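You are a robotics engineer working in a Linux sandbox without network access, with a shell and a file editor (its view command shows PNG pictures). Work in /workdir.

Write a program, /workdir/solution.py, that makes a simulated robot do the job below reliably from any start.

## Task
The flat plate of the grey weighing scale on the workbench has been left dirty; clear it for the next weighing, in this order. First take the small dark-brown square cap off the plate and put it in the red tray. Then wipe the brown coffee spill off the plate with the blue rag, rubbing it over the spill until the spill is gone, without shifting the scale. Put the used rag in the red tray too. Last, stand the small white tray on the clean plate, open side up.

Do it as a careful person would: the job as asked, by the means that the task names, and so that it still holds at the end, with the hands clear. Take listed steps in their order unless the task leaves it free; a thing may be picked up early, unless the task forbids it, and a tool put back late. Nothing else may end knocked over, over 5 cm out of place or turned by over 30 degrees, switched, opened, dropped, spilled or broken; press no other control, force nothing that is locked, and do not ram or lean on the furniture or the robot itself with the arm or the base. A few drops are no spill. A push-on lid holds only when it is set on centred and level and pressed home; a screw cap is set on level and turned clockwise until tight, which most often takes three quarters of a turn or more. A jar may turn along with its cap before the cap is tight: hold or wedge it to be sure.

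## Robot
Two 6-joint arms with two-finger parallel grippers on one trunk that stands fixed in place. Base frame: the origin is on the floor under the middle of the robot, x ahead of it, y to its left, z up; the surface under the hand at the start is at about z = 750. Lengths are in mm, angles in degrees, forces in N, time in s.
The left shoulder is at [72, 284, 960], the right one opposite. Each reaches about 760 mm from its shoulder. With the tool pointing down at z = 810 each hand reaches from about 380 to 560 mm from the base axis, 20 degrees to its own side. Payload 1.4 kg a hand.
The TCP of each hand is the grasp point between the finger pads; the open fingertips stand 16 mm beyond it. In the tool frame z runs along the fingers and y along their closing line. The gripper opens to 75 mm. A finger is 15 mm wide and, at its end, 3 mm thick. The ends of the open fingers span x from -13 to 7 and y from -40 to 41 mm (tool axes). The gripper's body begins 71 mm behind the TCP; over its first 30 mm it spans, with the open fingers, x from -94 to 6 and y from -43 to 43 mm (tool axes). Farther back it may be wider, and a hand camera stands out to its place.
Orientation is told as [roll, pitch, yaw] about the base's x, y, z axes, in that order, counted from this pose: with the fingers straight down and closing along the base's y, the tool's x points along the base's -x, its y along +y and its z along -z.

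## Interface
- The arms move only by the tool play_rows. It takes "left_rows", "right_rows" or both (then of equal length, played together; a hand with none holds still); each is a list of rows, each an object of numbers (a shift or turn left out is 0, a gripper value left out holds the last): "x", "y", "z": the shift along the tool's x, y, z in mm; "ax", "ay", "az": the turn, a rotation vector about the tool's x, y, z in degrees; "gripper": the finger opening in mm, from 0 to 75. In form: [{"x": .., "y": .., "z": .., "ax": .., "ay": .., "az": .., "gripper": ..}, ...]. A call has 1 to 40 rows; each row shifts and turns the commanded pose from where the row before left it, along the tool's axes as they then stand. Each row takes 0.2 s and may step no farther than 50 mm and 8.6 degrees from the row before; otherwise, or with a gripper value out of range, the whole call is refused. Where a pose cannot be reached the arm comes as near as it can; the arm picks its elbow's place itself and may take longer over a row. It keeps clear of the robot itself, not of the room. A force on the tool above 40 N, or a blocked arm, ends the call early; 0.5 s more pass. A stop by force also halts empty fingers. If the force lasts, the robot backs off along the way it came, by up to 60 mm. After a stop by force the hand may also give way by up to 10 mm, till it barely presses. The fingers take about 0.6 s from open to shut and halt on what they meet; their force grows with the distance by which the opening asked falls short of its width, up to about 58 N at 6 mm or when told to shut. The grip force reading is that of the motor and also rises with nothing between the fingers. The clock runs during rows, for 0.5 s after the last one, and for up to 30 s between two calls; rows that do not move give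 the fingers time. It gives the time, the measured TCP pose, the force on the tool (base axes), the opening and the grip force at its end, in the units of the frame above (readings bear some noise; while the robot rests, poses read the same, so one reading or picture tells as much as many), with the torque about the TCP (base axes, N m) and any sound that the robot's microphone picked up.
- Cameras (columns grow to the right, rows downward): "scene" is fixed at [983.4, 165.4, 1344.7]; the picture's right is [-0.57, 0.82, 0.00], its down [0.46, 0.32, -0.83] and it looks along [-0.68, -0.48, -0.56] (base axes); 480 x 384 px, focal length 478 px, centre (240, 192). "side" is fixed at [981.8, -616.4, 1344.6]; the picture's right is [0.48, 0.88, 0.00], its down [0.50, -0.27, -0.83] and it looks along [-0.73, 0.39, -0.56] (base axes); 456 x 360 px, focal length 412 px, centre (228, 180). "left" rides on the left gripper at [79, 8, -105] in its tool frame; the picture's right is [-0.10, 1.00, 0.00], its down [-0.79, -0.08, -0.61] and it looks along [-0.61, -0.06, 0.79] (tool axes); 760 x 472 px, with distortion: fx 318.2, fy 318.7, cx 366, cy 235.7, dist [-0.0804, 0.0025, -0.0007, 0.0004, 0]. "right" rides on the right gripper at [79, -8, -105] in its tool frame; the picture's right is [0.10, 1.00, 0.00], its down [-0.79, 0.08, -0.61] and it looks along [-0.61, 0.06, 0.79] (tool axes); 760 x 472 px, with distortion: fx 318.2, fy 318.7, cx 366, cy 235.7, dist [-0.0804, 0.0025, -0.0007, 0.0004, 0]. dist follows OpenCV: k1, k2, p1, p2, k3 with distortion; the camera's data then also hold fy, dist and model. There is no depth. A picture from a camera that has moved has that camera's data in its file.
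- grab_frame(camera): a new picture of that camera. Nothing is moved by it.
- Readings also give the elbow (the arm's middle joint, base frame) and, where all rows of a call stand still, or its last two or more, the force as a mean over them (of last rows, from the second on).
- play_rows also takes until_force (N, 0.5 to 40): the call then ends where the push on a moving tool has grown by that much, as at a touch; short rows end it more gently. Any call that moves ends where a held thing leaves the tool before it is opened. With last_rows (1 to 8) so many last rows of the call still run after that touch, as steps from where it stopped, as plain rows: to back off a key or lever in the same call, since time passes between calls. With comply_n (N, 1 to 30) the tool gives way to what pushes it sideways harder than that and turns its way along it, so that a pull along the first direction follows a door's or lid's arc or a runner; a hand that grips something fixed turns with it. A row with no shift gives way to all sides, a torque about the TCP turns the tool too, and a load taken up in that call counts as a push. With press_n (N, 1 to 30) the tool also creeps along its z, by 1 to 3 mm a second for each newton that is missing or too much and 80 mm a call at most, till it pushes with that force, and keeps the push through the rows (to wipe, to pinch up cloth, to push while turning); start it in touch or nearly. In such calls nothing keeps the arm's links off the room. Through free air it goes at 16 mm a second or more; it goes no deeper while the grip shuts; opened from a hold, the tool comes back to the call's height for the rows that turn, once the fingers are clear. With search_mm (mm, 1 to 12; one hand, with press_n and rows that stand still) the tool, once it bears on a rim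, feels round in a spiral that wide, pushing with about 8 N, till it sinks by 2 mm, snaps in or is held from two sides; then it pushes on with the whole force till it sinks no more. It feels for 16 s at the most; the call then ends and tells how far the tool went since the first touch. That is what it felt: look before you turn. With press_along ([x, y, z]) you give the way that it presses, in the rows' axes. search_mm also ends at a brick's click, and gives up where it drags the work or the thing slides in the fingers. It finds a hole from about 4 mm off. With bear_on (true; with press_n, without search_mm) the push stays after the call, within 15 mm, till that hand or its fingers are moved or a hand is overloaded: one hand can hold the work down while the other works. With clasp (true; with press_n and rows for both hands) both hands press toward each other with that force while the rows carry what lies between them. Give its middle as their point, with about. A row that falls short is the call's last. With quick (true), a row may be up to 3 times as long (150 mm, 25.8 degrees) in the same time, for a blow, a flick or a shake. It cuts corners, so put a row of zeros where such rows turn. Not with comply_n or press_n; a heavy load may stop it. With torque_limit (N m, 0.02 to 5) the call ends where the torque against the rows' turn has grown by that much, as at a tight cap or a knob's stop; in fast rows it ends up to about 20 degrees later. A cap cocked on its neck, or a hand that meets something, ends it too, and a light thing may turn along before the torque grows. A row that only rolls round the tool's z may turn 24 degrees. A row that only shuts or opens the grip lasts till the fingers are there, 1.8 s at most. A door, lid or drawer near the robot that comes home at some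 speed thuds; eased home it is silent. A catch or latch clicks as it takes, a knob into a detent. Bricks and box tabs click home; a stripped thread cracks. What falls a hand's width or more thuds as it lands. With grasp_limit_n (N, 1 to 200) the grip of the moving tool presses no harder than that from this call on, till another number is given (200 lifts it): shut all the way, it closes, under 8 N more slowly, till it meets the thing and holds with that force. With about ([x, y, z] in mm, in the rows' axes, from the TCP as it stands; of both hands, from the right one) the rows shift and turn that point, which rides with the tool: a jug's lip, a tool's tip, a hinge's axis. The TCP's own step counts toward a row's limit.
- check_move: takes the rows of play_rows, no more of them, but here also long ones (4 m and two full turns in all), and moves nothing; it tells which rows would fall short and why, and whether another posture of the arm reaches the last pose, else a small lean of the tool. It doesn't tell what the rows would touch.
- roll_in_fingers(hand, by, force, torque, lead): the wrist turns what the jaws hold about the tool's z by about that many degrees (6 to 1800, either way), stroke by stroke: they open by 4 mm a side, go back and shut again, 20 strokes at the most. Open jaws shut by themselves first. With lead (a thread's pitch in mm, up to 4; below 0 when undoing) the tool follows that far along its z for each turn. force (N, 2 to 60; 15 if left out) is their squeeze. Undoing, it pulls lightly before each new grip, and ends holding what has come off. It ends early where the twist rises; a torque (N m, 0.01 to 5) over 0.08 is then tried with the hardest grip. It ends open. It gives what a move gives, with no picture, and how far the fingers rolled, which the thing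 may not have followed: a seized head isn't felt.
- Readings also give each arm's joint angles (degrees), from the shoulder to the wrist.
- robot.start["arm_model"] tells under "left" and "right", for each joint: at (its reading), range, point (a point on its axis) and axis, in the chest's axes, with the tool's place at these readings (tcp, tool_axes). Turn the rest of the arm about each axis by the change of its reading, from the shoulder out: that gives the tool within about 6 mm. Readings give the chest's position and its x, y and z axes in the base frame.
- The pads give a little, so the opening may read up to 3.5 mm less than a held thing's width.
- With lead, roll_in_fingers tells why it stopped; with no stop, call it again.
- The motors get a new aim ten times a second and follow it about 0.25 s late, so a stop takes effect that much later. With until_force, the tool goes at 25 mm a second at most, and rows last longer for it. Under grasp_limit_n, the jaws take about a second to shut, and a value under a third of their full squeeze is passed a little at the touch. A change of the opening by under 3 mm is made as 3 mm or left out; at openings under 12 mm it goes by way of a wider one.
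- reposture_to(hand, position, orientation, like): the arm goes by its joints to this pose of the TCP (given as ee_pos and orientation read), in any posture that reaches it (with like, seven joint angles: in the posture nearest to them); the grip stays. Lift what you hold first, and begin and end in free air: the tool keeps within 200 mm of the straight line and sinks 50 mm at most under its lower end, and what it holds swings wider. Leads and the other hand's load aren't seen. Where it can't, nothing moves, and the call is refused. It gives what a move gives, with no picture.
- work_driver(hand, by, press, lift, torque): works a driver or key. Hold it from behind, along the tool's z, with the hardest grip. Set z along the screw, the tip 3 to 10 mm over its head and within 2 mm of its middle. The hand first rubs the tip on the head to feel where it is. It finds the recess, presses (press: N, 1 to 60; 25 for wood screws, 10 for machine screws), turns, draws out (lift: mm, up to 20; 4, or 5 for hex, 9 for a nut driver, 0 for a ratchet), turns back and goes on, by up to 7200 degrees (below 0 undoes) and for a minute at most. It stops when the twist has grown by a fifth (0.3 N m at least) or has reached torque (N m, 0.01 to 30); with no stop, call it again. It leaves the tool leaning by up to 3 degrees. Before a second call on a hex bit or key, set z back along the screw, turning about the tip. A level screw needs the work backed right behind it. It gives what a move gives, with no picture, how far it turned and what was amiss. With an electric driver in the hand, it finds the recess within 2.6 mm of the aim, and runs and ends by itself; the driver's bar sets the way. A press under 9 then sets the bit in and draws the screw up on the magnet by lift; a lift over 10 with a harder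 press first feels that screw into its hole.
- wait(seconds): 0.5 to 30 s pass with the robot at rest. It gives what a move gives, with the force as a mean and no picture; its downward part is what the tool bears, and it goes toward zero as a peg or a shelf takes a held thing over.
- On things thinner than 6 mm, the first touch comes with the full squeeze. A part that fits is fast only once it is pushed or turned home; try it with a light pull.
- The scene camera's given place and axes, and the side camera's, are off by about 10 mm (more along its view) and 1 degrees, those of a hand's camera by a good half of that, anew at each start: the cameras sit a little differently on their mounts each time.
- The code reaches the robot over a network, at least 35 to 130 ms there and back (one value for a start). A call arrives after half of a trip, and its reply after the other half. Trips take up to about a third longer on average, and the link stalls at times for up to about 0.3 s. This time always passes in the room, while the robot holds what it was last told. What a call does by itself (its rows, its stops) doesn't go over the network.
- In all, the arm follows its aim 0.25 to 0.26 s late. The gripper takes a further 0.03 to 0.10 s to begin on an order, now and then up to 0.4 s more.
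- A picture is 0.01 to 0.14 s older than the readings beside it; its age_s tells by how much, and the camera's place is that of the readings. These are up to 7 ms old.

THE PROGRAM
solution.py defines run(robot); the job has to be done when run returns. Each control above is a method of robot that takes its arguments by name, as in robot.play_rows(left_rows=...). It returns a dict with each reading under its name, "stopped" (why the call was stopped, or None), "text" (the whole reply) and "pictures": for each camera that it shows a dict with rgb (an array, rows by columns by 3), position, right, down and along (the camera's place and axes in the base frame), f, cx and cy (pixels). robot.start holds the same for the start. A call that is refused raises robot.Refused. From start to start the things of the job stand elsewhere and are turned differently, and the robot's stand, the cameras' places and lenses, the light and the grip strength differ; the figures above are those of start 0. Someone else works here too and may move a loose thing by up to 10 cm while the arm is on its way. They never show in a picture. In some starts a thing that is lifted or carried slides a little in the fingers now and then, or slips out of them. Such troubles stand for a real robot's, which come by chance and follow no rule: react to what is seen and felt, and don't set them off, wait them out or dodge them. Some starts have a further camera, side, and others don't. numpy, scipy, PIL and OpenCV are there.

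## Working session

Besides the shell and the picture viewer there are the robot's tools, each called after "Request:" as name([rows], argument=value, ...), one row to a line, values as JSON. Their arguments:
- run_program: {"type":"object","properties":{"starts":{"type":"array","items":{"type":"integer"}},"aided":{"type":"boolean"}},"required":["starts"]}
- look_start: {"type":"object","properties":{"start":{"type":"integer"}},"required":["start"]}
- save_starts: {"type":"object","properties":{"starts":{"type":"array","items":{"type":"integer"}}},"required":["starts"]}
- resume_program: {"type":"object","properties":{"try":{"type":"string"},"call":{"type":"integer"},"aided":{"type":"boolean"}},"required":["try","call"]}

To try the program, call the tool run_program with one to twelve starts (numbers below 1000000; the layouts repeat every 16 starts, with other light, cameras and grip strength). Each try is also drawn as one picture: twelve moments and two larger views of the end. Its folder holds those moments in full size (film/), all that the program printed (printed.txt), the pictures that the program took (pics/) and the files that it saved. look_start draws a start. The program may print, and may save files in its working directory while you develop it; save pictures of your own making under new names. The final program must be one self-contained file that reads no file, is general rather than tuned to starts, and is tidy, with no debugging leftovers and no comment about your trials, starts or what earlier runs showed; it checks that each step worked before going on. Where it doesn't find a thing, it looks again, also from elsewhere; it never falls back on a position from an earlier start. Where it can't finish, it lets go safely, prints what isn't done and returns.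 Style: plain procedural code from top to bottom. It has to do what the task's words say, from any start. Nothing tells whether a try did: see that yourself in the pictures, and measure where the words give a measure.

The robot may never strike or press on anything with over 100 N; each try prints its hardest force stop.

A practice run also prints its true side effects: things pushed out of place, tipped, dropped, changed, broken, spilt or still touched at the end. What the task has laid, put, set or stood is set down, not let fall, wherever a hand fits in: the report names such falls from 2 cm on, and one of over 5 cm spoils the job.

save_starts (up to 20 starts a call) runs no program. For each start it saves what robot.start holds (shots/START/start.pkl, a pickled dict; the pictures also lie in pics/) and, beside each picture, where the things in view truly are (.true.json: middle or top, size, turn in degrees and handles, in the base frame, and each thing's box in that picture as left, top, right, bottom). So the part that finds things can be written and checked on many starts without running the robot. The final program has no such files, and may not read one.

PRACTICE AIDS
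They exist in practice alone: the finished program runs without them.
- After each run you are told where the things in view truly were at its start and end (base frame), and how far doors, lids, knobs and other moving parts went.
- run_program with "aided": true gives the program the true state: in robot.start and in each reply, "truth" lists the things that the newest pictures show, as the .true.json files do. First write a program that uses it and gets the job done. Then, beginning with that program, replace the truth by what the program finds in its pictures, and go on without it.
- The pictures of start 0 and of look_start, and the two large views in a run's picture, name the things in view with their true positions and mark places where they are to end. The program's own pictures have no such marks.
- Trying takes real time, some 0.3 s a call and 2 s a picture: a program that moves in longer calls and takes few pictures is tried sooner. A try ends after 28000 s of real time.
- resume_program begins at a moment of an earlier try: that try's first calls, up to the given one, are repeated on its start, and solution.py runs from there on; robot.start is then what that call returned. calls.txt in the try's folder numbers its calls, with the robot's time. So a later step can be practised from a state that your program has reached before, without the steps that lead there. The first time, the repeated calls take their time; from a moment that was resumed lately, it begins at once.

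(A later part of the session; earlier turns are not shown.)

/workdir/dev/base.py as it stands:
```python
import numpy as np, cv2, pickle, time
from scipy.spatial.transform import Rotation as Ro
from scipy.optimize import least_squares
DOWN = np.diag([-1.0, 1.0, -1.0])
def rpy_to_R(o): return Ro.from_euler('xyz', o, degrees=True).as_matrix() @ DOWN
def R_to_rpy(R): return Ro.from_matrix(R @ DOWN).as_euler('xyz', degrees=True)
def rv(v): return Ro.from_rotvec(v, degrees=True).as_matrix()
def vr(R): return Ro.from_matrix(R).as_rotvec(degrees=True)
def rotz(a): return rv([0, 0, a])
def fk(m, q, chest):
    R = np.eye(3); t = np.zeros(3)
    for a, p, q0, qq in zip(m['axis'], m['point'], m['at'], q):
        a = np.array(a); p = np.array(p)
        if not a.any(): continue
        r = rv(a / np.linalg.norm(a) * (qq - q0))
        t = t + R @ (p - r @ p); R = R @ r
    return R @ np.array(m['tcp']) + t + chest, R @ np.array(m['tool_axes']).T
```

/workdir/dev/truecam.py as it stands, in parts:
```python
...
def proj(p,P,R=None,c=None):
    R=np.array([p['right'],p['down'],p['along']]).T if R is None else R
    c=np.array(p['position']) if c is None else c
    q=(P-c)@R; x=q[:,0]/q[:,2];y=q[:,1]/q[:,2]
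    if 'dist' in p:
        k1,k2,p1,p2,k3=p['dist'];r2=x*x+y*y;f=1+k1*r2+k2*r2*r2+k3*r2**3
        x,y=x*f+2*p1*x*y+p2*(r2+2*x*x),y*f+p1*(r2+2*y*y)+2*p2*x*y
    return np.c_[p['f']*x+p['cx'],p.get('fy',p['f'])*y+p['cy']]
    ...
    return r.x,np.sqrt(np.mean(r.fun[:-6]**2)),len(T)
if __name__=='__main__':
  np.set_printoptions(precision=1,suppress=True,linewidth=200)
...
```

Request:
run_program(starts=[0,7,11,22], aided=true)

```text
start 0: the program ran to its end; ended at 42 s after 59 calls; force stops 0; side effects: none; picture: runs/005_start0/film.png
truly, at the start (base frame, mm): square bottle cap middle [412.0, -303.0, 781.0], turned 47.0 degrees; reject tray middle [270.0, -235.0, 767.0], turned -180.0 degrees; cleaning rag middle [258.0, -388.0, 751.0], its own corners [[337.0, -306.0, 751.0], [180.0, -309.0, 751.0], [181.0, -466.0, 753.0], [338.0, -463.0, 751.0]], 100% lying open; weighing tray middle [663.0, -336.0, 760.0], turned -138.0 degrees; kitchen scale pan top [450.0, -338.0, 768.0], turned -180.0 degrees; staking pin middle [139.0, -535.0, 796.0], slid to -0.0 (shut 0.0, open 6.0); kitchen scale tare button middle [395.0, -234.0, 769.0], slid to -0.0 (shut 0.0, open 2.0); kitchen scale middle [450.0, -320.0, 759.0], turned -180.0 degrees; right press trigger middle [73.0, -498.0, 785.0], slid to -0.0 (shut 0.0, open 3.0)
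truly, at the end (base frame, mm): square bottle cap middle [412.0, -303.0, 781.0], turned 47.0 degrees; reject tray middle [270.0, -235.0, 767.0], turned -180.0 degrees; cleaning rag middle [258.0, -388.0, 751.0], its own corners [[337.0, -306.0, 751.0], [180.0, -309.0, 751.0], [181.0, -466.0, 753.0], [338.0, -463.0, 751.0]], 100% lying open; weighing tray middle [651.0, -255.0, 760.0], turned -134.0 degrees; kitchen scale pan top [450.0, -338.0, 768.0], turned -180.0 degrees; kitchen scale tare button middle [395.0, -234.0, 769.0], slid to -0.0 (shut 0.0, open 2.0); kitchen scale middle [450.0, -320.0, 759.0], turned -180.0 degrees; middle press air lever middle [682.0, -486.0, 794.0], turned to 0.0 degrees (shut 90.0, open 0.0); right press trigger middle [73.0, -498.0, 785.0], slid to -0.0 (shut 0.0, open 3.0); wand stem middle [414.0, -697.0, 763.0], turned -115.0 degrees
truly, parts that move: staking pin slides from 0 (shut) to 6 (open) mm: -0 at the start, -0 to -0 on the way, -0 at the end; kitchen scale tare button slides from 0 (shut) to 2 (open) mm: -0 at the start, -0 to -0 on the way, -0 at the end; right press trigger slides from 0 (shut) to 3 (open) mm: -0 at the start, -0 to -0 on the way, -0 at the end; middle press air lever turns from 90 (shut) to 0 (open) degrees: 0 at the start, 0 to 0 on the way, 0 at the end
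4, 902.9] [0.2, -0.3, -0.1] [-3.0, 30.7, 0.0, 83.1, 66.0, 89.7, -2.9] [0.5, -0.5, 2.2] None
([420, -320, 850], [0, 0, 0]) [421.5, -320.3, 853.9] [0.2, -0.5, -0.1] [-3.0, 33.7, 0.0, 89.8, 56.0, 89.7, -2.9] [0.2, -1.1, 1.6] None
([450, -320, 860], [0, 0, 60]) [449.2, -320.4, 860.9] [-0.1, -0.2, 59.6] [2.4, 34.7, 0.0, 86.5, 58.5, 89.9, -57.2] [-4.1, -0.3, -1.0] None
([450, -320, 860], [0, 0, -60]) [450.0, -318.1, 861.9] [0.2, -0.2, -59.8] [-7.8, 35.4, 0.0, 85.1, 59.2, 90.0, 52.0] [-5.2, 0.6, -0.7] None
([450, -320, 860], [0, 0, -100]) [449.7, -318.9, 857.2] [-0.3, -0.1, -99.6] [-9.2, 30.3, 0.0, 94.5, 55.5, 90.1, 90.4] [0.8, 0.1, -0.6] None
([450, -320, 860], [0, 0, 100]) [449.7, -320.8, 856.3] [0.7, 0.0, 99.6] [3.4, 29.8, 0.0, 95.5, 55.4, 90.1, -96.2] [3.9, -0.5, 0.3] None
([470, -320, 860], [0, -25, 0]) [469.2, -320.1, 856.5] [-0.4, -24.5, 0.4] [-2.9, 22.9, 0.0, 106.7, 25.9, 89.1, -3.0] [3.9, -0.2, 0.0] None
refused [400, -320, 900] [0, 25, 0] it found no way there; nothing moved
([420, -320, 880], [20, 0, 0]) [417.8, -319.9, 881.8] [19.6, 0.0, -0.4] [-10.7, 34.5, 0.0, 84.2, 64.9, 70.7, -11.0] [-5.2, 1.5, 0.0] None
([420, -320, 880], [-20, 0, 0]) [419.3, -319.4, 876.2] [-19.8, 0.8, 0.3] [5.3, 34.2, 0.0, 86.2, 62.1, 109.7, 5.3] [4.1, -0.4, 0.1] None
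([300, -300, 900], [0, 0, 0]) [301.2, -300.4, 898.8] [-0.4, 0.4, -0.3] [0.1, 6.2, 0.0, 116.9, 57.2, 90.4, 0.4] [3.3, 0.5, -0.1] None
([300, -380, 880], [0, 0, 20]) [300.7, -380.5, 883.1] [-0.5, -0.2, 19.6] [-12.9, 7.7, 0.0, 119.0, 52.9, 90.3, -32.5] [0.4, 1.0, 1.1] None
([300, -240, 880], [0, 0, -20]) [300.4, -240.4, 879.3] [-0.1, 0.2, -19.7] [9.0, 7.7, 0.0, 119.9, 52.6, 90.0, 28.7] [1.3, -0.8, -0.5] None
([540, -330, 880], [0, -15, 0]) [539.0, -330.3, 884.5] [-0.2, -15.1, -0.4] [-3.5, 45.4, 0.0, 62.4, 57.1, 89.4, -3.1] [-3.4, 0.2, 0.1] None
([600, -330, 850], [0, -30, 0]) [600.3, -331.4, 857.0] [-0.5, -30.5, 0.0] [-3.5, 46.5, 0.0, 70.0, 33.1, 88.7, -3.0] [-2.5, -0.7, 0.3] None
([620, -330, 810], [0, -30, 0]) [616.1, -332.0, 811.7] [-0.4, -29.4, 0.0] [-3.4, 54.6, 0.0, 65.4, 30.7, 88.7, -3.0] [-5.8, -0.8, 0.6] None
([420, -320, 900], [0, 0, 0]) [420.2, -320.1, 899.2] [0.3, 0.0, -0.2] [-3.0, 31.2, 0.0, 83.1, 65.7, 89.7, -2.8] [3.1, -0.9, -0.1] None
([412, -303, 815], [0, 0, 47]) [414.6, -302.1, 819.2] [-0.4, -0.6, 46.8] [4.4, 32.6, 0.0, 100.2, 46.5, 89.9, -42.4] [0.1, 0.0, 1.6] None
([380, -320, 980], [0, 0, 0]) [379.6, -319.9, 981.6] [0.1, -0.5, 0.2] [-3.1, 20.0, 0.0, 80.6, 78.9, 89.9, -3.3] [-4.8, 0.8, -1.3] None

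start 7: the program ran to its end; ended at 42 s after 59 calls; force stops 0; side effects: none; picture: runs/005_start7/film.png
truly, at the start (base frame, mm): square bottle cap middle [400.0, -303.0, 781.0], turned 180.0 degrees; reject tray middle [270.0, -235.0, 767.0], turned -180.0 degrees; cleaning rag middle [258.0, -388.0, 751.0], its own corners [[337.0, -306.0, 751.0], [180.0, -309.0, 751.0], [181.0, -466.0, 753.0], [338.0, -463.0, 751.0]], 100% lying open; weighing tray middle [678.0, -381.0, 760.0], turned -158.0 degrees; kitchen scale pan top [450.0, -338.0, 768.0], turned -180.0 degrees; kitchen scale tare button middle [395.0, -234.0, 769.0], slid to -0.0 (shut 0.0, open 2.0); kitchen scale middle [450.0, -320.0, 759.0], turned -180.0 degrees; staking pin middle [139.0, -535.0, 796.0], slid to -0.0 (shut 0.0, open 6.0); right press trigger middle [73.0, -498.0, 785.0], slid to -0.0 (shut 0.0, open 3.0)
truly, at the end (base frame, mm): square bottle cap middle [400.0, -303.0, 781.0], turned 180.0 degrees; reject tray middle [270.0, -235.0, 767.0], turned -180.0 degrees; cleaning rag middle [258.0, -388.0, 751.0], its own corners [[337.0, -306.0, 751.0], [180.0, -309.0, 751.0], [181.0, -466.0, 753.0], [338.0, -463.0, 751.0]], 100% lying open; weighing tray middle [678.0, -381.0, 760.0], turned -158.0 degrees; kitchen scale pan top [450.0, -338.0, 768.0], turned -180.0 degrees; kitchen scale tare button middle [395.0, -234.0, 769.0], slid to -0.0 (shut 0.0, open 2.0); kitchen scale middle [450.0, -320.0, 759.0], turned -180.0 degrees; middle press air lever middle [682.0, -486.0, 794.0], turned to 0.0 degrees (shut 90.0, open 0.0); wand stem middle [414.0, -697.0, 763.0], turned -115.0 degrees
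truly, parts that move: kitchen scale tare button slides from 0 (shut) to 2 (open) mm: -0 at the start, -0 to -0 on the way, -0 at the end; staking pin slides from 0 (shut) to 6 (open) mm: -0 at the start, -0 to -0 on the way, -0 at the end; right press trigger slides from 0 (shut) to 3 (open) mm: -0 at the start, -0 to -0 on the way, -0 at the end; middle press air lever turns from 90 (shut) to 0 (open) degrees: 0 at the start, 0 to 0 on the way, 0 at the end; middle press trigger slides from 0 (shut) to 3 (open) mm: -0 at the start, -0 to -0 on the way, -0 at the end
8.9, 903.1] [0.0, -0.3, 0.0] [-2.7, 30.7, 0.0, 82.9, 66.1, 90.0, -2.7] [-0.3, 0.0, 1.2] None
([420, -320, 850], [0, 0, 0]) [422.1, -318.8, 854.2] [0.0, -0.8, 0.0] [-2.7, 33.6, 0.0, 89.9, 55.8, 90.0, -2.7] [1.4, 0.2, 1.1] None
([450, -320, 860], [0, 0, 60]) [449.6, -320.7, 861.3] [-0.3, -0.3, 59.7] [2.4, 34.6, 0.0, 86.6, 58.4, 89.9, -57.4] [-2.1, -0.3, -0.6] None
([450, -320, 860], [0, 0, -60]) [449.3, -318.6, 861.6] [0.1, -0.2, -59.7] [-7.8, 35.5, 0.0, 85.1, 59.2, 90.1, 51.9] [-4.8, 0.7, -0.6] None
([450, -320, 860], [0, 0, -100]) [450.4, -318.5, 857.1] [-0.5, 0.1, -99.7] [-9.2, 30.6, 0.0, 94.0, 55.9, 89.9, 90.5] [4.2, -0.5, 0.6] None
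([450, -320, 860], [0, 0, 100]) [447.4, -321.3, 856.5] [0.9, -0.2, 99.7] [3.3, 29.5, 0.0, 95.8, 55.6, 89.9, -96.4] [-0.5, -1.3, -0.8] None
([470, -320, 860], [0, -25, 0]) [470.3, -319.2, 857.2] [-0.3, -24.4, 0.3] [-2.8, 23.2, 0.0, 106.1, 26.4, 89.1, -2.8] [2.1, 0.7, -0.9] None
refused [400, -320, 900] [0, 25, 0] it found no way there; nothing moved
([420, -320, 880], [20, 0, 0]) [418.1, -319.4, 881.5] [19.6, -0.1, -0.2] [-10.6, 34.5, 0.0, 84.3, 64.8, 70.7, -11.0] [-5.4, 2.6, -0.3] None
([420, -320, 880], [-20, 0, 0]) [420.1, -319.7, 876.8] [-19.7, 0.6, 0.2] [5.1, 34.2, 0.0, 86.1, 62.1, 109.6, 5.2] [3.9, 0.5, -0.1] None
([300, -300, 900], [0, 0, 0]) [302.7, -299.4, 899.5] [-0.2, -0.1, -0.2] [0.2, 6.1, 0.0, 116.8, 57.0, 90.2, 0.4] [3.7, 0.9, 0.4] None
([300, -380, 880], [0, 0, 20]) [301.5, -379.8, 882.9] [-0.5, -0.3, 19.9] [-12.7, 7.7, 0.0, 118.9, 52.8, 90.3, -32.6] [-0.5, 0.4, 1.1] None
([300, -240, 880], [0, 0, -20]) [301.5, -239.3, 880.1] [0.4, 0.0, -19.7] [9.0, 7.6, 0.0, 119.8, 52.5, 89.7, 28.8] [1.3, -0.2, -0.4] None
([540, -330, 880], [0, -15, 0]) [540.8, -329.8, 889.5] [0.0, -15.6, -0.2] [-3.6, 45.2, 0.0, 61.6, 57.6, 89.1, -3.3] [0.7, 0.3, 2.1] None
([600, -330, 850], [0, -30, 0]) [601.7, -331.1, 857.9] [-0.4, -30.6, 0.1] [-3.4, 46.5, 0.0, 69.6, 33.2, 88.6, -3.1] [-2.5, 0.6, 1.2] None
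([620, -330, 810], [0, -30, 0]) [615.8, -330.7, 811.6] [-0.4, -29.3, 0.1] [-3.3, 54.6, 0.0, 65.2, 30.9, 88.7, -3.0] [-6.9, 0.6, 1.5] None
([420, -320, 900], [0, 0, 0]) [419.8, -320.5, 898.0] [0.3, 0.0, 0.1] [-3.0, 31.2, 0.0, 83.4, 65.4, 89.7, -3.2] [-0.8, -0.6, -0.4] None
([412, -303, 815], [0, 0, 47]) [415.6, -303.1, 819.0] [-0.5, -0.8, 46.7] [4.2, 32.7, 0.0, 100.1, 46.3, 89.8, -42.5] [1.2, -0.6, 0.6] None
([380, -320, 980], [0, 0, 0]) [380.1, -319.1, 980.8] [0.0, -0.3, 0.3] [-3.0, 20.3, 0.0, 80.3, 79.0, 90.0, -3.3] [-3.0, 0.1, -0.8] None

start 11: the program ran to its end; ended at 43 s after 59 calls; force stops 0; side effects: none; picture: runs/005_start11/film.png
truly, at the start (base frame, mm): square bottle cap middle [388.0, -317.0, 781.0], turned 87.0 degrees; reject tray middle [270.0, -235.0, 767.0], turned -180.0 degrees; cleaning rag middle [258.0, -388.0, 751.0], its own corners [[337.0, -306.0, 751.0], [180.0, -309.0, 751.0], [181.0, -466.0, 753.0], [338.0, -463.0, 751.0]], 100% lying open; weighing tray middle [623.0, -266.0, 760.0], turned -63.0 degrees; kitchen scale pan top [450.0, -338.0, 768.0], turned -180.0 degrees; kitchen scale tare button middle [395.0, -234.0, 769.0], slid to -0.0 (shut 0.0, open 2.0); right press trigger middle [73.0, -498.0, 785.0], slid to -0.0 (shut 0.0, open 3.0); kitchen scale middle [450.0, -320.0, 759.0], turned -180.0 degrees; wand stem middle [414.0, -697.0, 763.0], turned -115.0 degrees; wand stem middle [462.0, -710.0, 763.0], turned 157.0 degrees; parts tray middle [440.0, -730.0, 762.0], turned 177.0 degrees; flocked tip middle [272.0, -780.0, 757.0], turned 71.0 degrees; wand stem middle [487.0, -726.0, 763.0], turned 164.0 degrees; wand stem middle [433.0, -760.0, 763.0], turned -96.0 degrees
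truly, at the end (base frame, mm): square bottle cap middle [388.0, -317.0, 781.0], turned 87.0 degrees; reject tray middle [270.0, -235.0, 767.0], turned -180.0 degrees; cleaning rag middle [258.0, -388.0, 751.0], its own corners [[337.0, -306.0, 751.0], [180.0, -309.0, 751.0], [181.0, -466.0, 753.0], [338.0, -463.0, 751.0]], 100% lying open; weighing tray middle [623.0, -266.0, 760.0], turned -63.0 degrees; kitchen scale pan top [450.0, -338.0, 768.0], turned -180.0 degrees; kitchen scale tare button middle [395.0, -234.0, 769.0], slid to -0.0 (shut 0.0, open 2.0); kitchen scale middle [450.0, -320.0, 759.0], turned -180.0 degrees; middle press air lever middle [682.0, -486.0, 794.0], turned to 0.0 degrees (shut 90.0, open 0.0); right press trigger middle [73.0, -498.0, 785.0], slid to -0.0 (shut 0.0, open 3.0); wand stem middle [414.0, -697.0, 763.0], turned -115.0 degrees
truly, parts that move: kitchen scale tare button slides from 0 (shut) to 2 (open) mm: -0 at the start, -0 to -0 on the way, -0 at the end; right press trigger slides from 0 (shut) to 3 (open) mm: -0 at the start, -0 to -0 on the way, -0 at the end; middle press air lever turns from 90 (shut) to 0 (open) degrees: 0 at the start, 0 to 0 on the way, 0 at the end
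.3, 903.3] [0.5, -0.1, 0.1] [-3.1, 30.9, 0.0, 82.7, 66.3, 89.5, -3.2] [0.9, -0.3, 1.1] None
([420, -320, 850], [0, 0, 0]) [421.3, -320.5, 854.2] [0.5, -0.4, 0.1] [-3.1, 33.7, 0.0, 89.7, 56.2, 89.5, -3.2] [-0.6, -1.0, 0.7] None
([450, -320, 860], [0, 0, 60]) [449.5, -320.0, 860.8] [0.0, -0.7, 59.4] [2.2, 34.6, 0.0, 86.6, 58.4, 89.4, -57.2] [-4.7, -0.4, -0.8] None
([450, -320, 860], [0, 0, -60]) [450.3, -318.4, 861.9] [0.4, -0.1, -59.6] [-7.8, 35.5, 0.0, 85.0, 59.1, 89.9, 51.8] [-0.1, 1.1, 0.7] None
([450, -320, 860], [0, 0, -100]) [450.8, -318.2, 857.2] [-0.3, 0.1, -99.6] [-9.2, 30.5, 0.0, 94.2, 55.7, 89.9, 90.5] [3.9, 0.7, -0.5] None
([450, -320, 860], [0, 0, 100]) [448.5, -321.2, 856.4] [0.7, -0.1, 99.4] [3.3, 29.6, 0.0, 95.8, 55.3, 90.0, -96.1] [1.1, -0.8, -0.3] None
([470, -320, 860], [0, -25, 0]) [469.5, -319.4, 857.0] [-0.4, -24.3, 0.3] [-2.8, 23.1, 0.0, 106.2, 26.3, 89.1, -2.8] [4.5, 1.0, -0.5] None
refused [400, -320, 900] [0, 25, 0] it found no way there; nothing moved
([420, -320, 880], [20, 0, 0]) [419.6, -319.8, 881.7] [19.6, -0.2, -0.2] [-10.7, 34.8, 0.0, 83.8, 65.0, 70.7, -11.1] [-3.1, 1.6, 0.2] None
([420, -320, 880], [-20, 0, 0]) [419.6, -319.8, 875.7] [-19.8, 0.9, 0.3] [5.2, 34.4, 0.0, 86.0, 62.2, 109.6, 5.2] [2.7, 0.5, -0.8] None
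([300, -300, 900], [0, 0, 0]) [303.1, -300.3, 898.9] [-0.3, -0.3, -0.1] [0.1, 6.0, 0.0, 117.0, 56.7, 90.3, 0.2] [2.5, 1.7, 0.0] None
([300, -380, 880], [0, 0, 20]) [300.9, -380.9, 883.6] [-0.6, -0.3, 19.6] [-13.0, 7.6, 0.0, 118.9, 52.9, 90.3, -32.6] [0.1, 0.7, 2.2] None
([300, -240, 880], [0, 0, -20]) [301.2, -239.8, 878.9] [0.1, 0.0, -19.6] [9.1, 7.7, 0.0, 120.0, 52.3, 89.9, 28.7] [2.9, -0.4, 0.0] None
([540, -330, 880], [0, -15, 0]) [540.8, -329.9, 888.1] [-0.2, -15.5, -0.2] [-3.5, 45.4, 0.0, 61.5, 57.5, 89.3, -3.2] [-0.2, 0.4, 2.4] None
([600, -330, 850], [0, -30, 0]) [601.4, -331.0, 857.4] [-0.5, -30.7, 0.3] [-3.5, 46.5, 0.0, 69.9, 32.9, 88.6, -3.2] [-0.1, 0.9, 1.9] None
([620, -330, 810], [0, -30, 0]) [614.9, -331.1, 811.6] [-0.3, -29.2, 0.3] [-3.4, 54.5, 0.0, 65.5, 30.8, 88.6, -3.2] [-7.0, 0.7, -0.2] None
([420, -320, 900], [0, 0, 0]) [419.1, -320.0, 894.2] [0.2, 0.5, -0.2] [-3.0, 31.6, 0.0, 83.7, 65.1, 89.8, -2.8] [-0.7, -0.9, -2.0] None
([412, -303, 815], [0, 0, 47]) [414.3, -302.6, 819.0] [-0.3, -0.6, 46.5] [4.3, 32.7, 0.0, 100.1, 46.6, 89.8, -42.2] [-0.6, 0.1, 1.2] None
([380, -320, 980], [0, 0, 0]) [381.8, -319.5, 981.5] [0.0, -0.7, 0.3] [-3.0, 20.2, 0.0, 80.2, 78.9, 90.0, -3.4] [-1.7, -0.1, -0.7] None

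start 22: the program ran to its end; ended at 46 s after 59 calls; force stops 0; side effects: none; picture: runs/005_start22/film.png
truly, at the start (base frame, mm): square bottle cap middle [411.0, -293.0, 781.0], turned 136.0 degrees; reject tray middle [270.0, -235.0, 767.0], turned -180.0 degrees; cleaning rag middle [258.0, -388.0, 751.0], its own corners [[337.0, -306.0, 751.0], [180.0, -309.0, 751.0], [181.0, -466.0, 753.0], [338.0, -463.0, 751.0]], 100% lying open; weighing tray middle [621.0, -370.0, 760.0], turned -9.0 degrees; kitchen scale pan top [450.0, -338.0, 768.0], turned -180.0 degrees; kitchen scale tare button middle [395.0, -234.0, 769.0], slid to -0.0 (shut 0.0, open 2.0); staking pin middle [139.0, -535.0, 796.0], slid to -0.0 (shut 0.0, open 6.0); kitchen scale middle [450.0, -320.0, 759.0], turned -180.0 degrees; right press trigger middle [73.0, -498.0, 785.0], slid to -0.0 (shut 0.0, open 3.0)
truly, at the end (base frame, mm): square bottle cap middle [411.0, -293.0, 781.0], turned 136.0 degrees; reject tray middle [270.0, -235.0, 767.0], turned -180.0 degrees; cleaning rag middle [258.0, -388.0, 751.0], its own corners [[337.0, -306.0, 751.0], [180.0, -309.0, 751.0], [181.0, -466.0, 753.0], [338.0, -463.0, 751.0]], 100% lying open; weighing tray middle [621.0, -370.0, 760.0], turned -9.0 degrees; kitchen scale pan top [450.0, -338.0, 768.0], turned -180.0 degrees; kitchen scale tare button middle [395.0, -234.0, 769.0], slid to -0.0 (shut 0.0, open 2.0); kitchen scale middle [450.0, -320.0, 759.0], turned -180.0 degrees; middle press air lever middle [682.0, -486.0, 794.0], turned to 0.0 degrees (shut 90.0, open 0.0); right press trigger middle [73.0, -498.0, 785.0], slid to -0.0 (shut 0.0, open 3.0); wand stem middle [414.0, -697.0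, 763.0], turned -115.0 degrees
truly, parts that move: kitchen scale tare button slides from 0 (shut) to 2 (open) mm: -0 at the start, -0 to -0 on the way, -0 at the end; staking pin slides from 0 (shut) to 6 (open) mm: -0 at the start, -0 to -0 on the way, -0 at the end; right press trigger slides from 0 (shut) to 3 (open) mm: -0 at the start, -0 to -0 on the way, -0 at the end; middle press air lever turns from 90 (shut) to 0 (open) degrees: 0 at the start, 0 to 0 on the way, 0 at the end
0.2, 903.0] [0.1, -0.6, 0.1] [-2.9, 30.6, 0.0, 83.0, 65.8, 89.9, -3.0] [-0.3, -0.1, 0.6] None
([420, -320, 850], [0, 0, 0]) [421.7, -320.7, 854.9] [0.1, -0.8, 0.0] [-3.0, 33.5, 0.0, 89.9, 55.9, 89.9, -3.0] [-0.3, 0.9, 1.7] None
([450, -320, 860], [0, 0, 60]) [450.5, -320.3, 862.3] [-0.5, -0.3, 59.7] [2.4, 34.6, 0.0, 86.4, 58.5, 90.0, -57.3] [-3.5, 0.1, -0.7] None
([450, -320, 860], [0, 0, -60]) [449.9, -319.8, 862.4] [0.2, -0.2, -59.7] [-8.0, 35.5, 0.0, 84.9, 59.3, 90.0, 51.7] [-0.9, 0.2, -0.5] None
([450, -320, 860], [0, 0, -100]) [449.8, -318.7, 856.4] [-0.5, 0.0, -99.4] [-9.3, 30.6, 0.0, 94.2, 55.7, 90.0, 90.1] [3.9, -1.5, -1.7] None
([450, -320, 860], [0, 0, 100]) [448.7, -320.6, 856.0] [0.5, -0.1, 99.7] [3.4, 29.6, 0.0, 95.9, 55.1, 90.0, -96.3] [2.3, 0.4, -0.3] None
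([470, -320, 860], [0, -25, 0]) [470.1, -319.9, 856.7] [-0.2, -24.1, 0.4] [-2.9, 23.4, 0.0, 105.8, 26.7, 88.9, -3.1] [3.2, 0.4, -0.4] None
refused [400, -320, 900] [0, 25, 0] it found no way there; nothing moved
([420, -320, 880], [20, 0, 0]) [418.8, -320.2, 882.2] [19.8, -0.3, -0.2] [-10.8, 34.6, 0.0, 84.0, 64.9, 70.6, -11.3] [-5.3, 0.9, -0.7] None
([420, -320, 880], [-20, 0, 0]) [419.1, -319.1, 876.0] [-19.7, 0.9, 0.2] [5.2, 34.3, 0.0, 86.1, 62.2, 109.5, 5.3] [2.6, 1.3, -1.1] None
([300, -300, 900], [0, 0, 0]) [298.9, -300.0, 899.7] [-0.2, 0.8, -0.3] [0.1, 6.1, 0.0, 116.9, 57.7, 90.2, 0.3] [1.7, 0.2, 0.0] None
([300, -380, 880], [0, 0, 20]) [301.2, -380.2, 882.2] [-0.4, -0.3, 19.7] [-12.9, 7.9, 0.0, 118.9, 52.8, 90.2, -32.7] [0.8, -0.3, 1.3] None
([300, -240, 880], [0, 0, -20]) [300.1, -240.0, 879.4] [0.0, 0.3, -19.9] [9.0, 7.7, 0.0, 119.9, 52.6, 89.8, 28.8] [3.4, -0.5, 0.9] None
([540, -330, 880], [0, -15, 0]) [540.5, -329.9, 883.2] [-0.2, -15.5, -0.2] [-3.5, 45.5, 0.0, 62.5, 56.6, 89.3, -3.2] [-6.8, -0.1, -1.4] None
([600, -330, 850], [0, -30, 0]) [601.5, -330.9, 856.8] [-0.2, -30.7, 0.1] [-3.5, 46.6, 0.0, 69.9, 32.9, 88.3, -3.1] [1.6, -0.3, 2.3] None
([620, -330, 810], [0, -30, 0]) [618.1, -330.8, 812.6] [-0.2, -29.8, 0.1] [-3.4, 54.6, 0.0, 65.2, 30.4, 88.4, -3.1] [-6.4, -0.4, 1.6] None
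([420, -320, 900], [0, 0, 0]) [419.2, -319.8, 900.5] [0.2, 0.2, 0.1] [-2.8, 31.1, 0.0, 83.1, 66.0, 89.9, -3.0] [3.2, -0.8, 1.3] None
([412, -303, 815], [0, 0, 47]) [413.6, -302.5, 817.9] [-0.2, -0.4, 46.8] [4.3, 32.8, 0.0, 100.2, 46.6, 89.9, -42.5] [0.7, 0.1, 0.9] None
([380, -320, 980], [0, 0, 0]) [381.0, -320.5, 981.8] [0.0, -0.8, 0.2] [-3.2, 20.0, 0.0, 80.4, 78.8, 89.9, -3.4] [-1.6, 0.3, -0.1] None
```

```bash
cd /workdir; cat > dev/sheet.py <<'E'
import cv2,numpy as np,sys,glob
def sheet(ims,cols,out,scale=1.0,labels=None):
    ims=[cv2.resize(i,None,fx=scale,fy=scale,interpolation=cv2.INTER_AREA if scale<1 else cv2.INTER_CUBIC) for i in ims]
    h=max(i.shape[0] for i in ims);w=max(i.shape[1] for i in ims)
    rows=(len(ims)+cols-1)//cols
    M=np.zeros((rows*h,cols*w,3),np.uint8)
    for k,i in enumerate(ims):
        i=np.ascontiguousarray(i)
        cv2.putText(i,str(labels[k] if labels else k),(4,16),0,0.5,(0,255,255),1)
        M[k//cols*h:k//cols*h+i.shape[0],k%cols*w:k%cols*w+i.shape[1]]=i
    cv2.imwrite(out,M)
if __name__=='__main__':
    cols=int(sys.argv[1]);sc=float(sys.argv[2]);fs=sys.argv[3:]
    sheet([cv2.imread(f) for f in fs],cols,'dev/t.png',sc,[f.split('/')[-1][:-4] for f in fs])
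E
python3 dev/sheet.py 4 0.6 runs/005_start22/pics/*_right.png
```

```text
(no output)
```

View /workdir/dev/t.png

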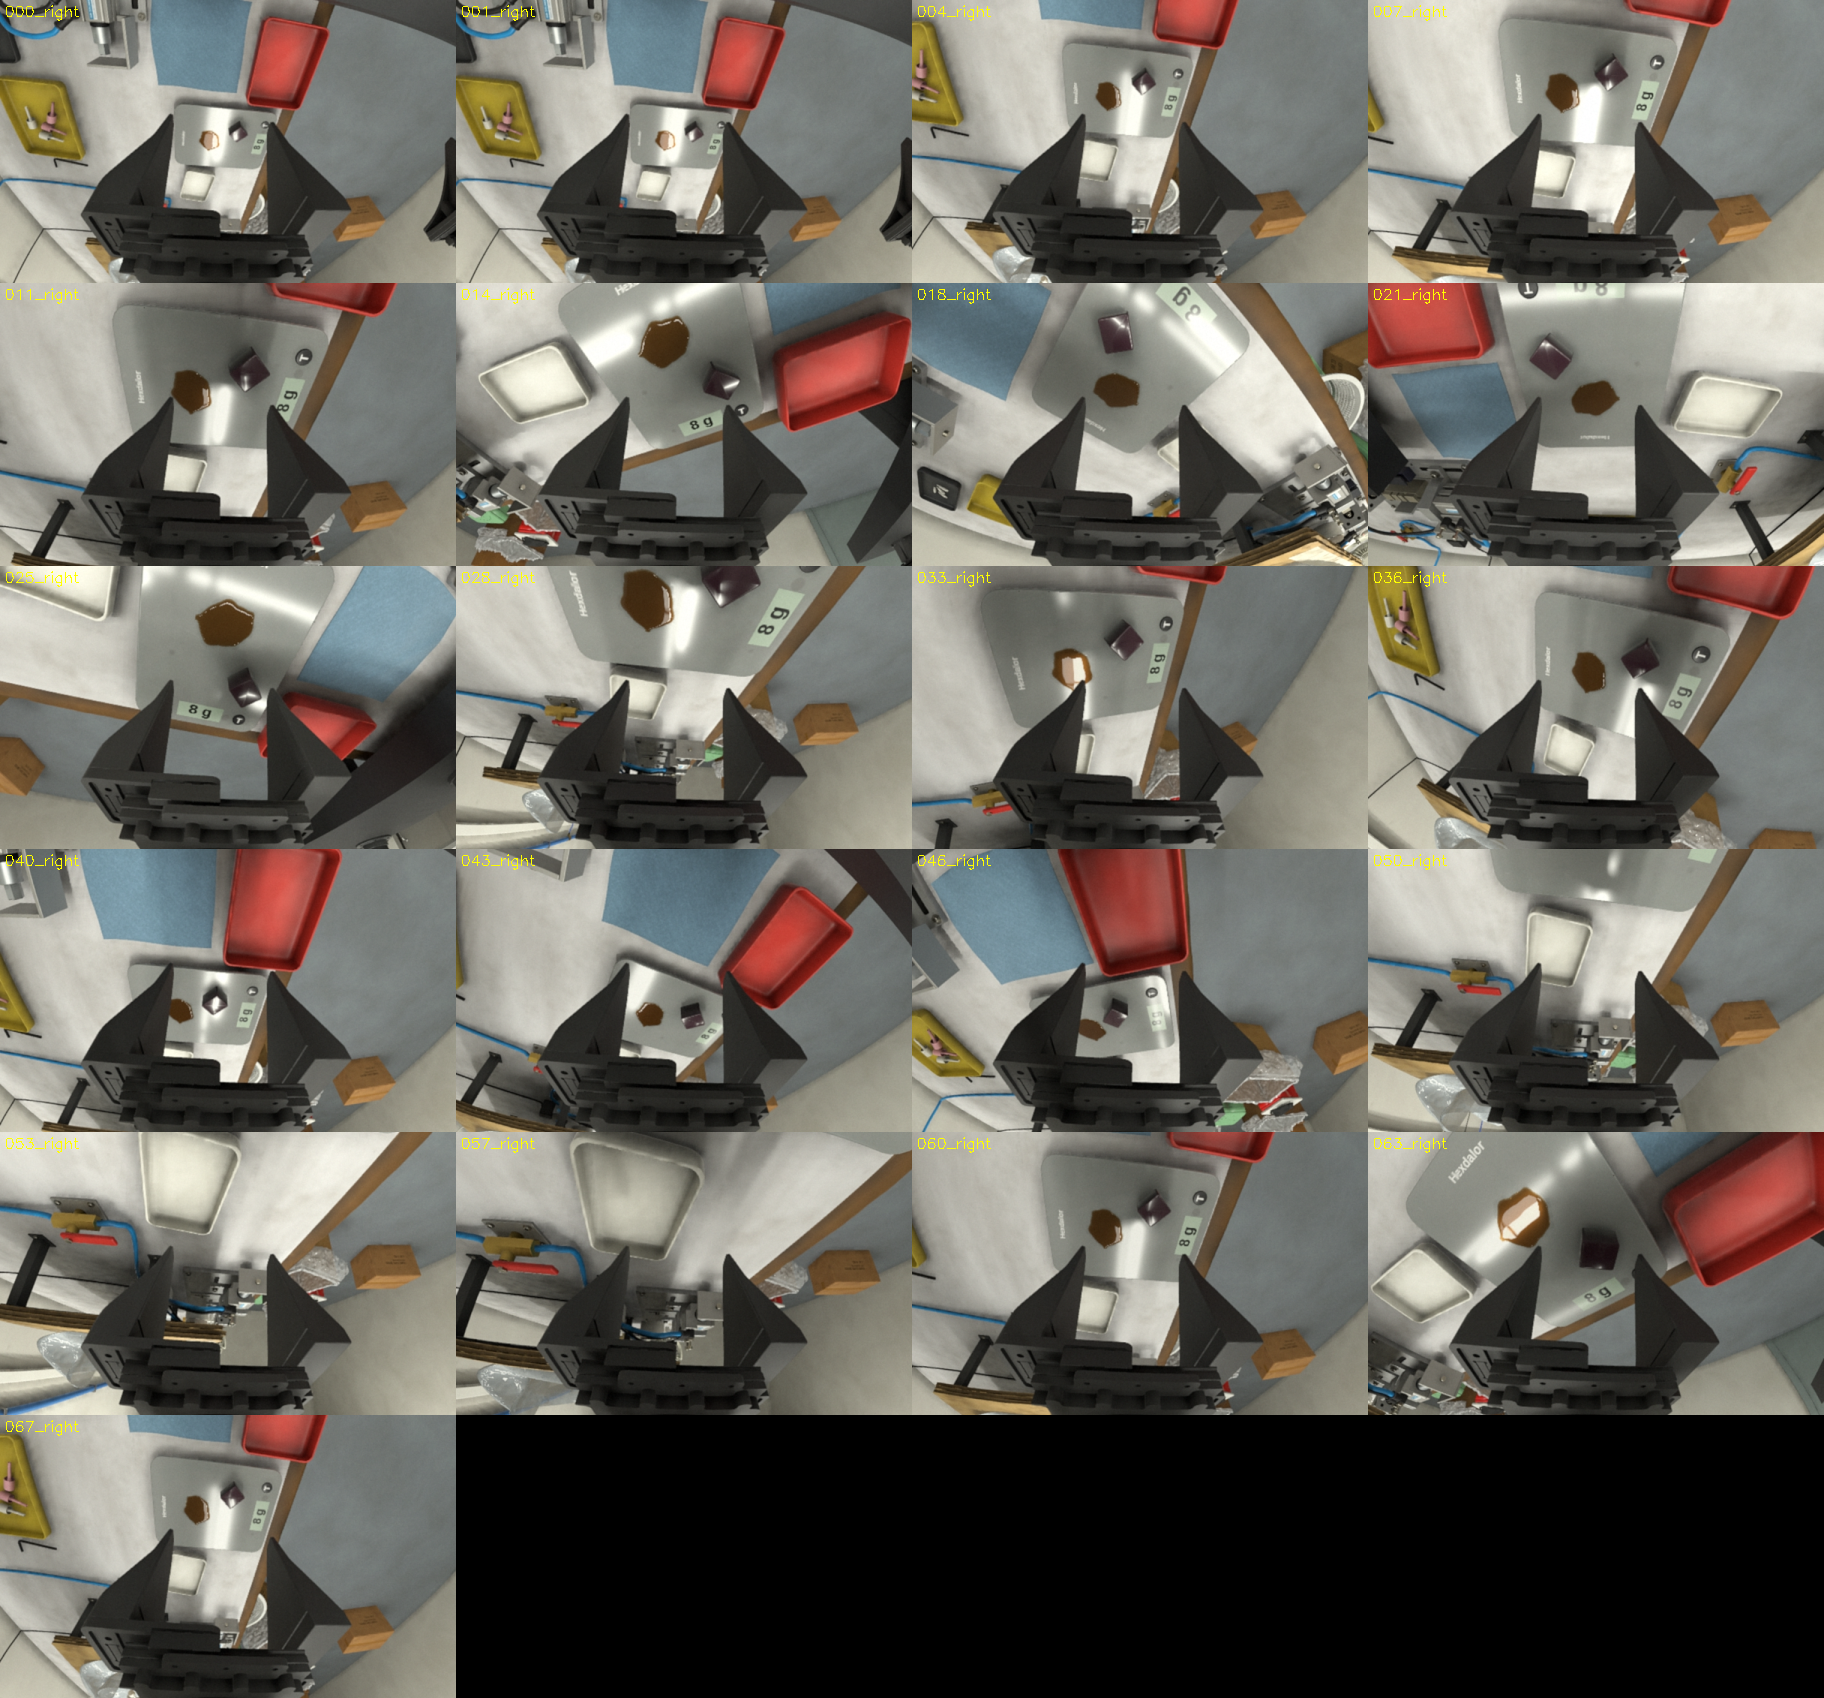

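```bash
cd /workdir; python3 -c "
import cv2,numpy as np,sys
sys.path.insert(0,'dev')
from sheet import sheet
r='runs/005_start22/pics/'
a=cv2.imread(r+'014_right.png')[0:280,20:400];b=cv2.imread(r+'053_right.png')[0:280,150:530]
c=cv2.imread(r+'011_right.png')[0:280,180:560];d=cv2.imread(r+'014_right.png')[0:280,380:760]
sheet([a,b,c,d],2,'dev/t.png',2.2)"
```

```text
(no output)
```

View /workdir/dev/t.png

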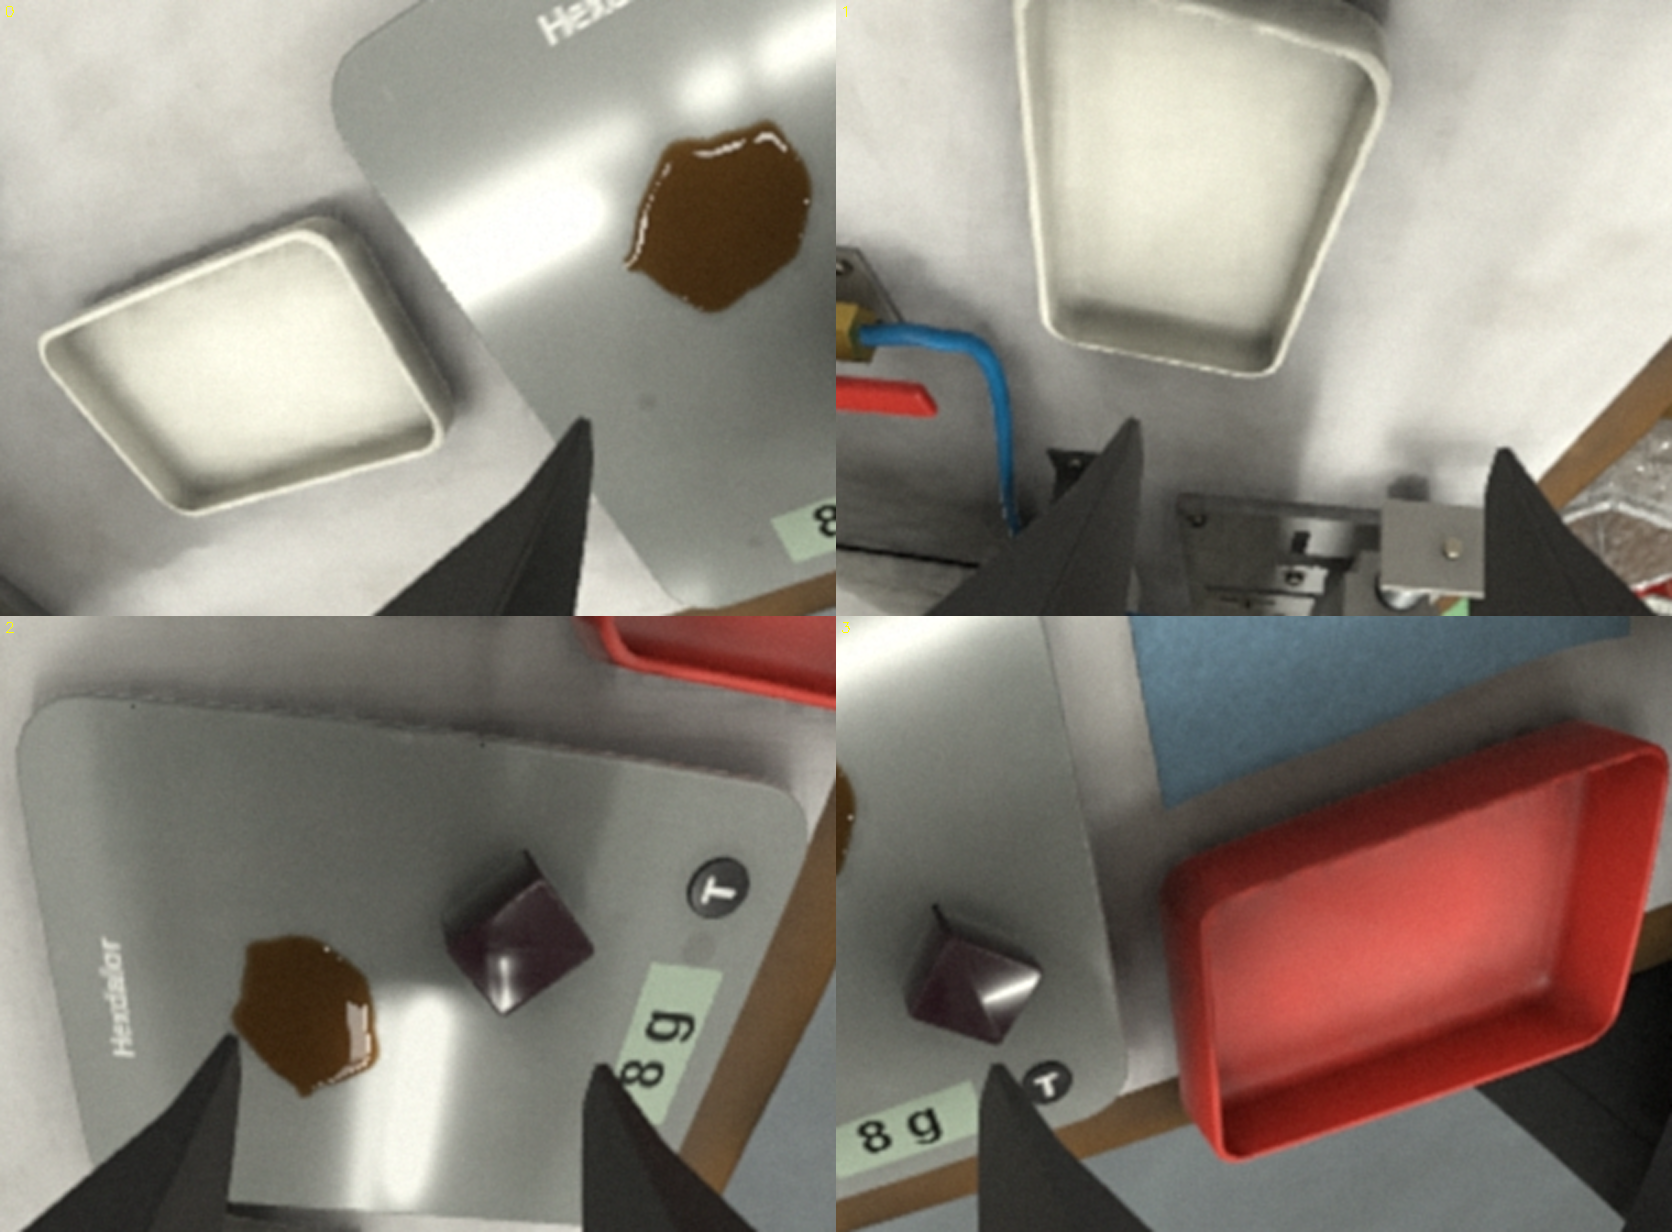

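```bash
cd /workdir; cat > dev/fit0.py <<'E'
import sys; sys.path.insert(0,'/workdir/dev')
from base import *
from truecam import proj
from sheet import sheet
def rrect(a,b,r,step=5.):
    P=[];N=[]
    for k,(sx,sy) in enumerate([(1,1),(-1,1),(-1,-1),(1,-1)]):
        n=np.array([np.cos(k*np.pi/2),np.sin(k*np.pi/2)]);t=np.array([-n[1],n[0]])
        h,l=((a/2,b/2-r) if k%2==0 else (b/2,a/2-r))
        m=int(round(2*l/step))
        for s in (np.arange(m)+.5)/max(m,1)*2*l-l: P.append(n*h+t*s);N.append(n)
        m=int(round(r*np.pi/2/step))
        for s in (np.arange(m)+.5)/max(m,1)*np.pi/2+k*np.pi/2:
            u=np.array([np.cos(s),np.sin(s)]);P.append(np.array([sx*(a/2-r),sy*(b/2-r)])+r*u);N.append(u)
    return np.array(P),np.array(N)
def feats(rgb):
    x=cv2.GaussianBlur(rgb.astype(np.float32),(0,0),0.8)+12
    l=np.log(x);return dict(L=l.mean(2),red=l[...,0]-(l[...,1]+l[...,2])/2,g=l[...,1]-(l[...,0]+l[...,2])/2)
def place(P,N,pose,z):
    R=rotz(pose[2]);P=np.c_[P,np.zeros(len(P))]@R.T+[pose[0],pose[1],0];P[:,2]=z
    return P,np.c_[N,np.zeros(len(N))]@R.T
PAR=dict(sr=18,rr=14,wr=10,dx=0,dy=-86,da=60,db=22,tr=9)
def contours(T,c,par=PAR):
    out=[]
    g=lambda n:(*T[n]['centre'][:2],T[n]['yaw'])
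    if 'kitchen scale' in T:
        s=g('kitchen scale')
        out.append(('any',*place(*rrect(170,220,par['sr']),s,768)))
        P,N=rrect(par['da'],par['db'],0,4);out.append(('bright',*place(P+[par['dx'],par['dy']],N,s,768)))
        P,N=rrect(2*par['tr'],2*par['tr'],par['tr'],4);out.append(('dark',*place(P+[55,-86],N,s,770)))
    if 'reject tray' in T:
        P,N=place(*rrect(150,110,par['rr']),g('reject tray'),785);P[((c-P)*N).sum(1)>0,2]=750
        out.append(('red',P,N))
    if 'weighing tray' in T:
        out.append(('ridge',*place(*rrect(122.5,77.5,par['wr']),g('weighing tray'),770)))
    return out
FM=np.zeros((472,760),np.uint8)
def fingermask(rgb):
    d=(cv2.GaussianBlur(rgb,(0,0),1.5).max(2)<95).astype(np.uint8)
    d[:170]=0
    n,l=cv2.connectedComponents(d);m=(l==l[450,370])|(l==l[330,230])|(l==l[330,510])
    return cv2.dilate((m&(d>0)).astype(np.uint8),np.ones((11,11)))
def search(F,mask,pic,R,c,cont,w):
    out=[]
    for kind,P,N in cont:
        q=(P-c)@R;ok=(q[:,2]>20)&(np.hypot(q[:,0],q[:,1])<1.8*q[:,2]);P=P[ok];N=N[ok]
        if not len(P):continue
        u=proj(pic,P,R,c);t=proj(pic,P+np.cross([0,0,1],N),R,c)-u;n=np.c_[t[:,1],-t[:,0]];n/=np.linalg.norm(n,axis=1)[:,None]
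        n*=np.sign(((proj(pic,P+N,R,c)-u)*n).sum(1))[:,None]
        s=np.arange(-w-3,w+3.1,.5);X=(u[:,None]+s[None,:,None]*n[:,None]).astype(np.float32)
        sm=lambda I:cv2.remap(I,X[...,0],X[...,1],cv2.INTER_LINEAR,borderMode=cv2.BORDER_CONSTANT,borderValue=np.nan)
        d=lambda A:A[:,8:-4]-A[:,4:-8]
        L=sm(F['L'])
        if kind=='red':r=-d(sm(F['red']))/.15
        elif kind=='any':r=np.hypot(d(L)/.05,d(sm(F['g']))/.02)
        elif kind=='bright':r=-d(L)/.06
        elif kind=='dark':r=d(L)/.1
        else:r=(2*L[:,6:-6]-L[:,:-12]-L[:,12:])/.08
        r=np.nan_to_num(r);r[sm(mask.astype(np.float32))[:,6:-6]>0]=0;s=s[6:-6]
        k=np.argmax(r*np.exp(-.5*(s/w)**2),1);rr=r[np.arange(len(k)),k];ok=(rr>.7)&(k>0)&(k<len(s)-1)
        out.append((P[ok],(u+s[k][:,None]*n)[ok],n[ok],np.minimum(rr[ok],2)/2))
    return [np.concatenate(a) for a in zip(*out)]
def fitcam(pic,T,v0,ws=(25,15,8,5,3,3),par=PAR):
    F=feats(pic['rgb']);mask=fingermask(pic['rgb']) if 'dist' in pic else np.zeros(pic['rgb'].shape[:2],np.uint8)
    R0=np.array([pic['right'],pic['down'],pic['along']]).T;c0=np.array(pic['position']);v=np.array(v0,float)
    pose=lambda v:(R0@rv(v[:3]),c0+R0@v[3:])
    for w in ws:
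        R,c=pose(v);P,u,n,wt=search(F,mask,pic,R,c,contours(T,c,par),w)
        f=lambda v:np.r_[((proj(pic,P,*pose(v))-u)*n).sum(1)*wt/(w/5),v[:3]/4,v[3:]/12]
        r=least_squares(f,v,loss='cauchy',max_nfev=15);v=r.x
    e=((proj(pic,P,*pose(v))-u)*n).sum(1)
    J=r.jac;sd=np.sqrt(np.diag(np.linalg.inv(J.T@J)))
    return v,pose(v),(np.abs(e)<1).sum(),sd
def draw(pic,T,R,c,par=PAR):
    im=pic['rgb'][...,::-1].copy()
    for k,P,N in contours(T,c,par):
        q=(P-c)@R;ok=(q[:,2]>20)&(np.hypot(q[:,0],q[:,1])<1.8*q[:,2])
        for u in proj(pic,P[ok],R,c):cv2.circle(im,(int(round(u[0])),int(round(u[1]))),1,(0,255,0),-1)
    return im
def ortho(pic,R,c,pose,z,size,res):
    a=(np.arange(size)-size/2+.5)*res;X,Y=np.meshgrid(a,-a)
    P,_=place(np.c_[X.ravel(),Y.ravel()],np.zeros((1,2)),pose,z)
    u=proj(pic,P,R,c).astype(np.float32).reshape(size,size,2)
    return cv2.remap(pic['rgb'][...,::-1],u[...,0],u[...,1],cv2.INTER_CUBIC)
if __name__=='__main__':
    np.set_printoptions(precision=1,suppress=True,linewidth=200)
    d=pickle.load(open('runs/005_start22/log.pkl','rb'));T={t['name']:t for t in d['truth']}
    rng=np.random.default_rng(0);e=d['log'][0]
    best=max((fitcam(e['pic'],T,np.r_[rng.normal(0,3,3),0,0,0]) for k in range(15)),key=lambda r:r[2]);print(best[0],best[2:])
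    ims=[]
    for i in (2,3,17):
        e=d['log'][i];v,(R,c),n,sd=fitcam(e['pic'],T,best[0]);print(v,n,sd)
        ims.append(ortho(e['pic'],R,c,(450,-320,180),768,600,.4))
        if i==2: ims.append(draw(e['pic'],T,R,c))
    sheet(ims,2,'dev/t.png')
E
python3 dev/fit0.py
```

```text
[ 0.3  2.6  0.4 -8.4  4.4 -6.6] (np.int64(240), array([0.1, 0.2, 0.1, 1.6, 0.7, 0.3]))
[ 0.6  1.  -0.5 -2.3  4.4 -6.8] 193 [0.1 0.3 0.2 1.6 0.5 0.2]
[ 0.3  1.4 -0.3 -3.9  3.8 -7.8] 164 [0.1 0.2 0.1 1.  0.5 0.2]
[ 0.5  1.4 -0.3 -3.7  4.1 -7.3] 174 [0.1 0.3 0.1 1.6 0.6 0.2]
```

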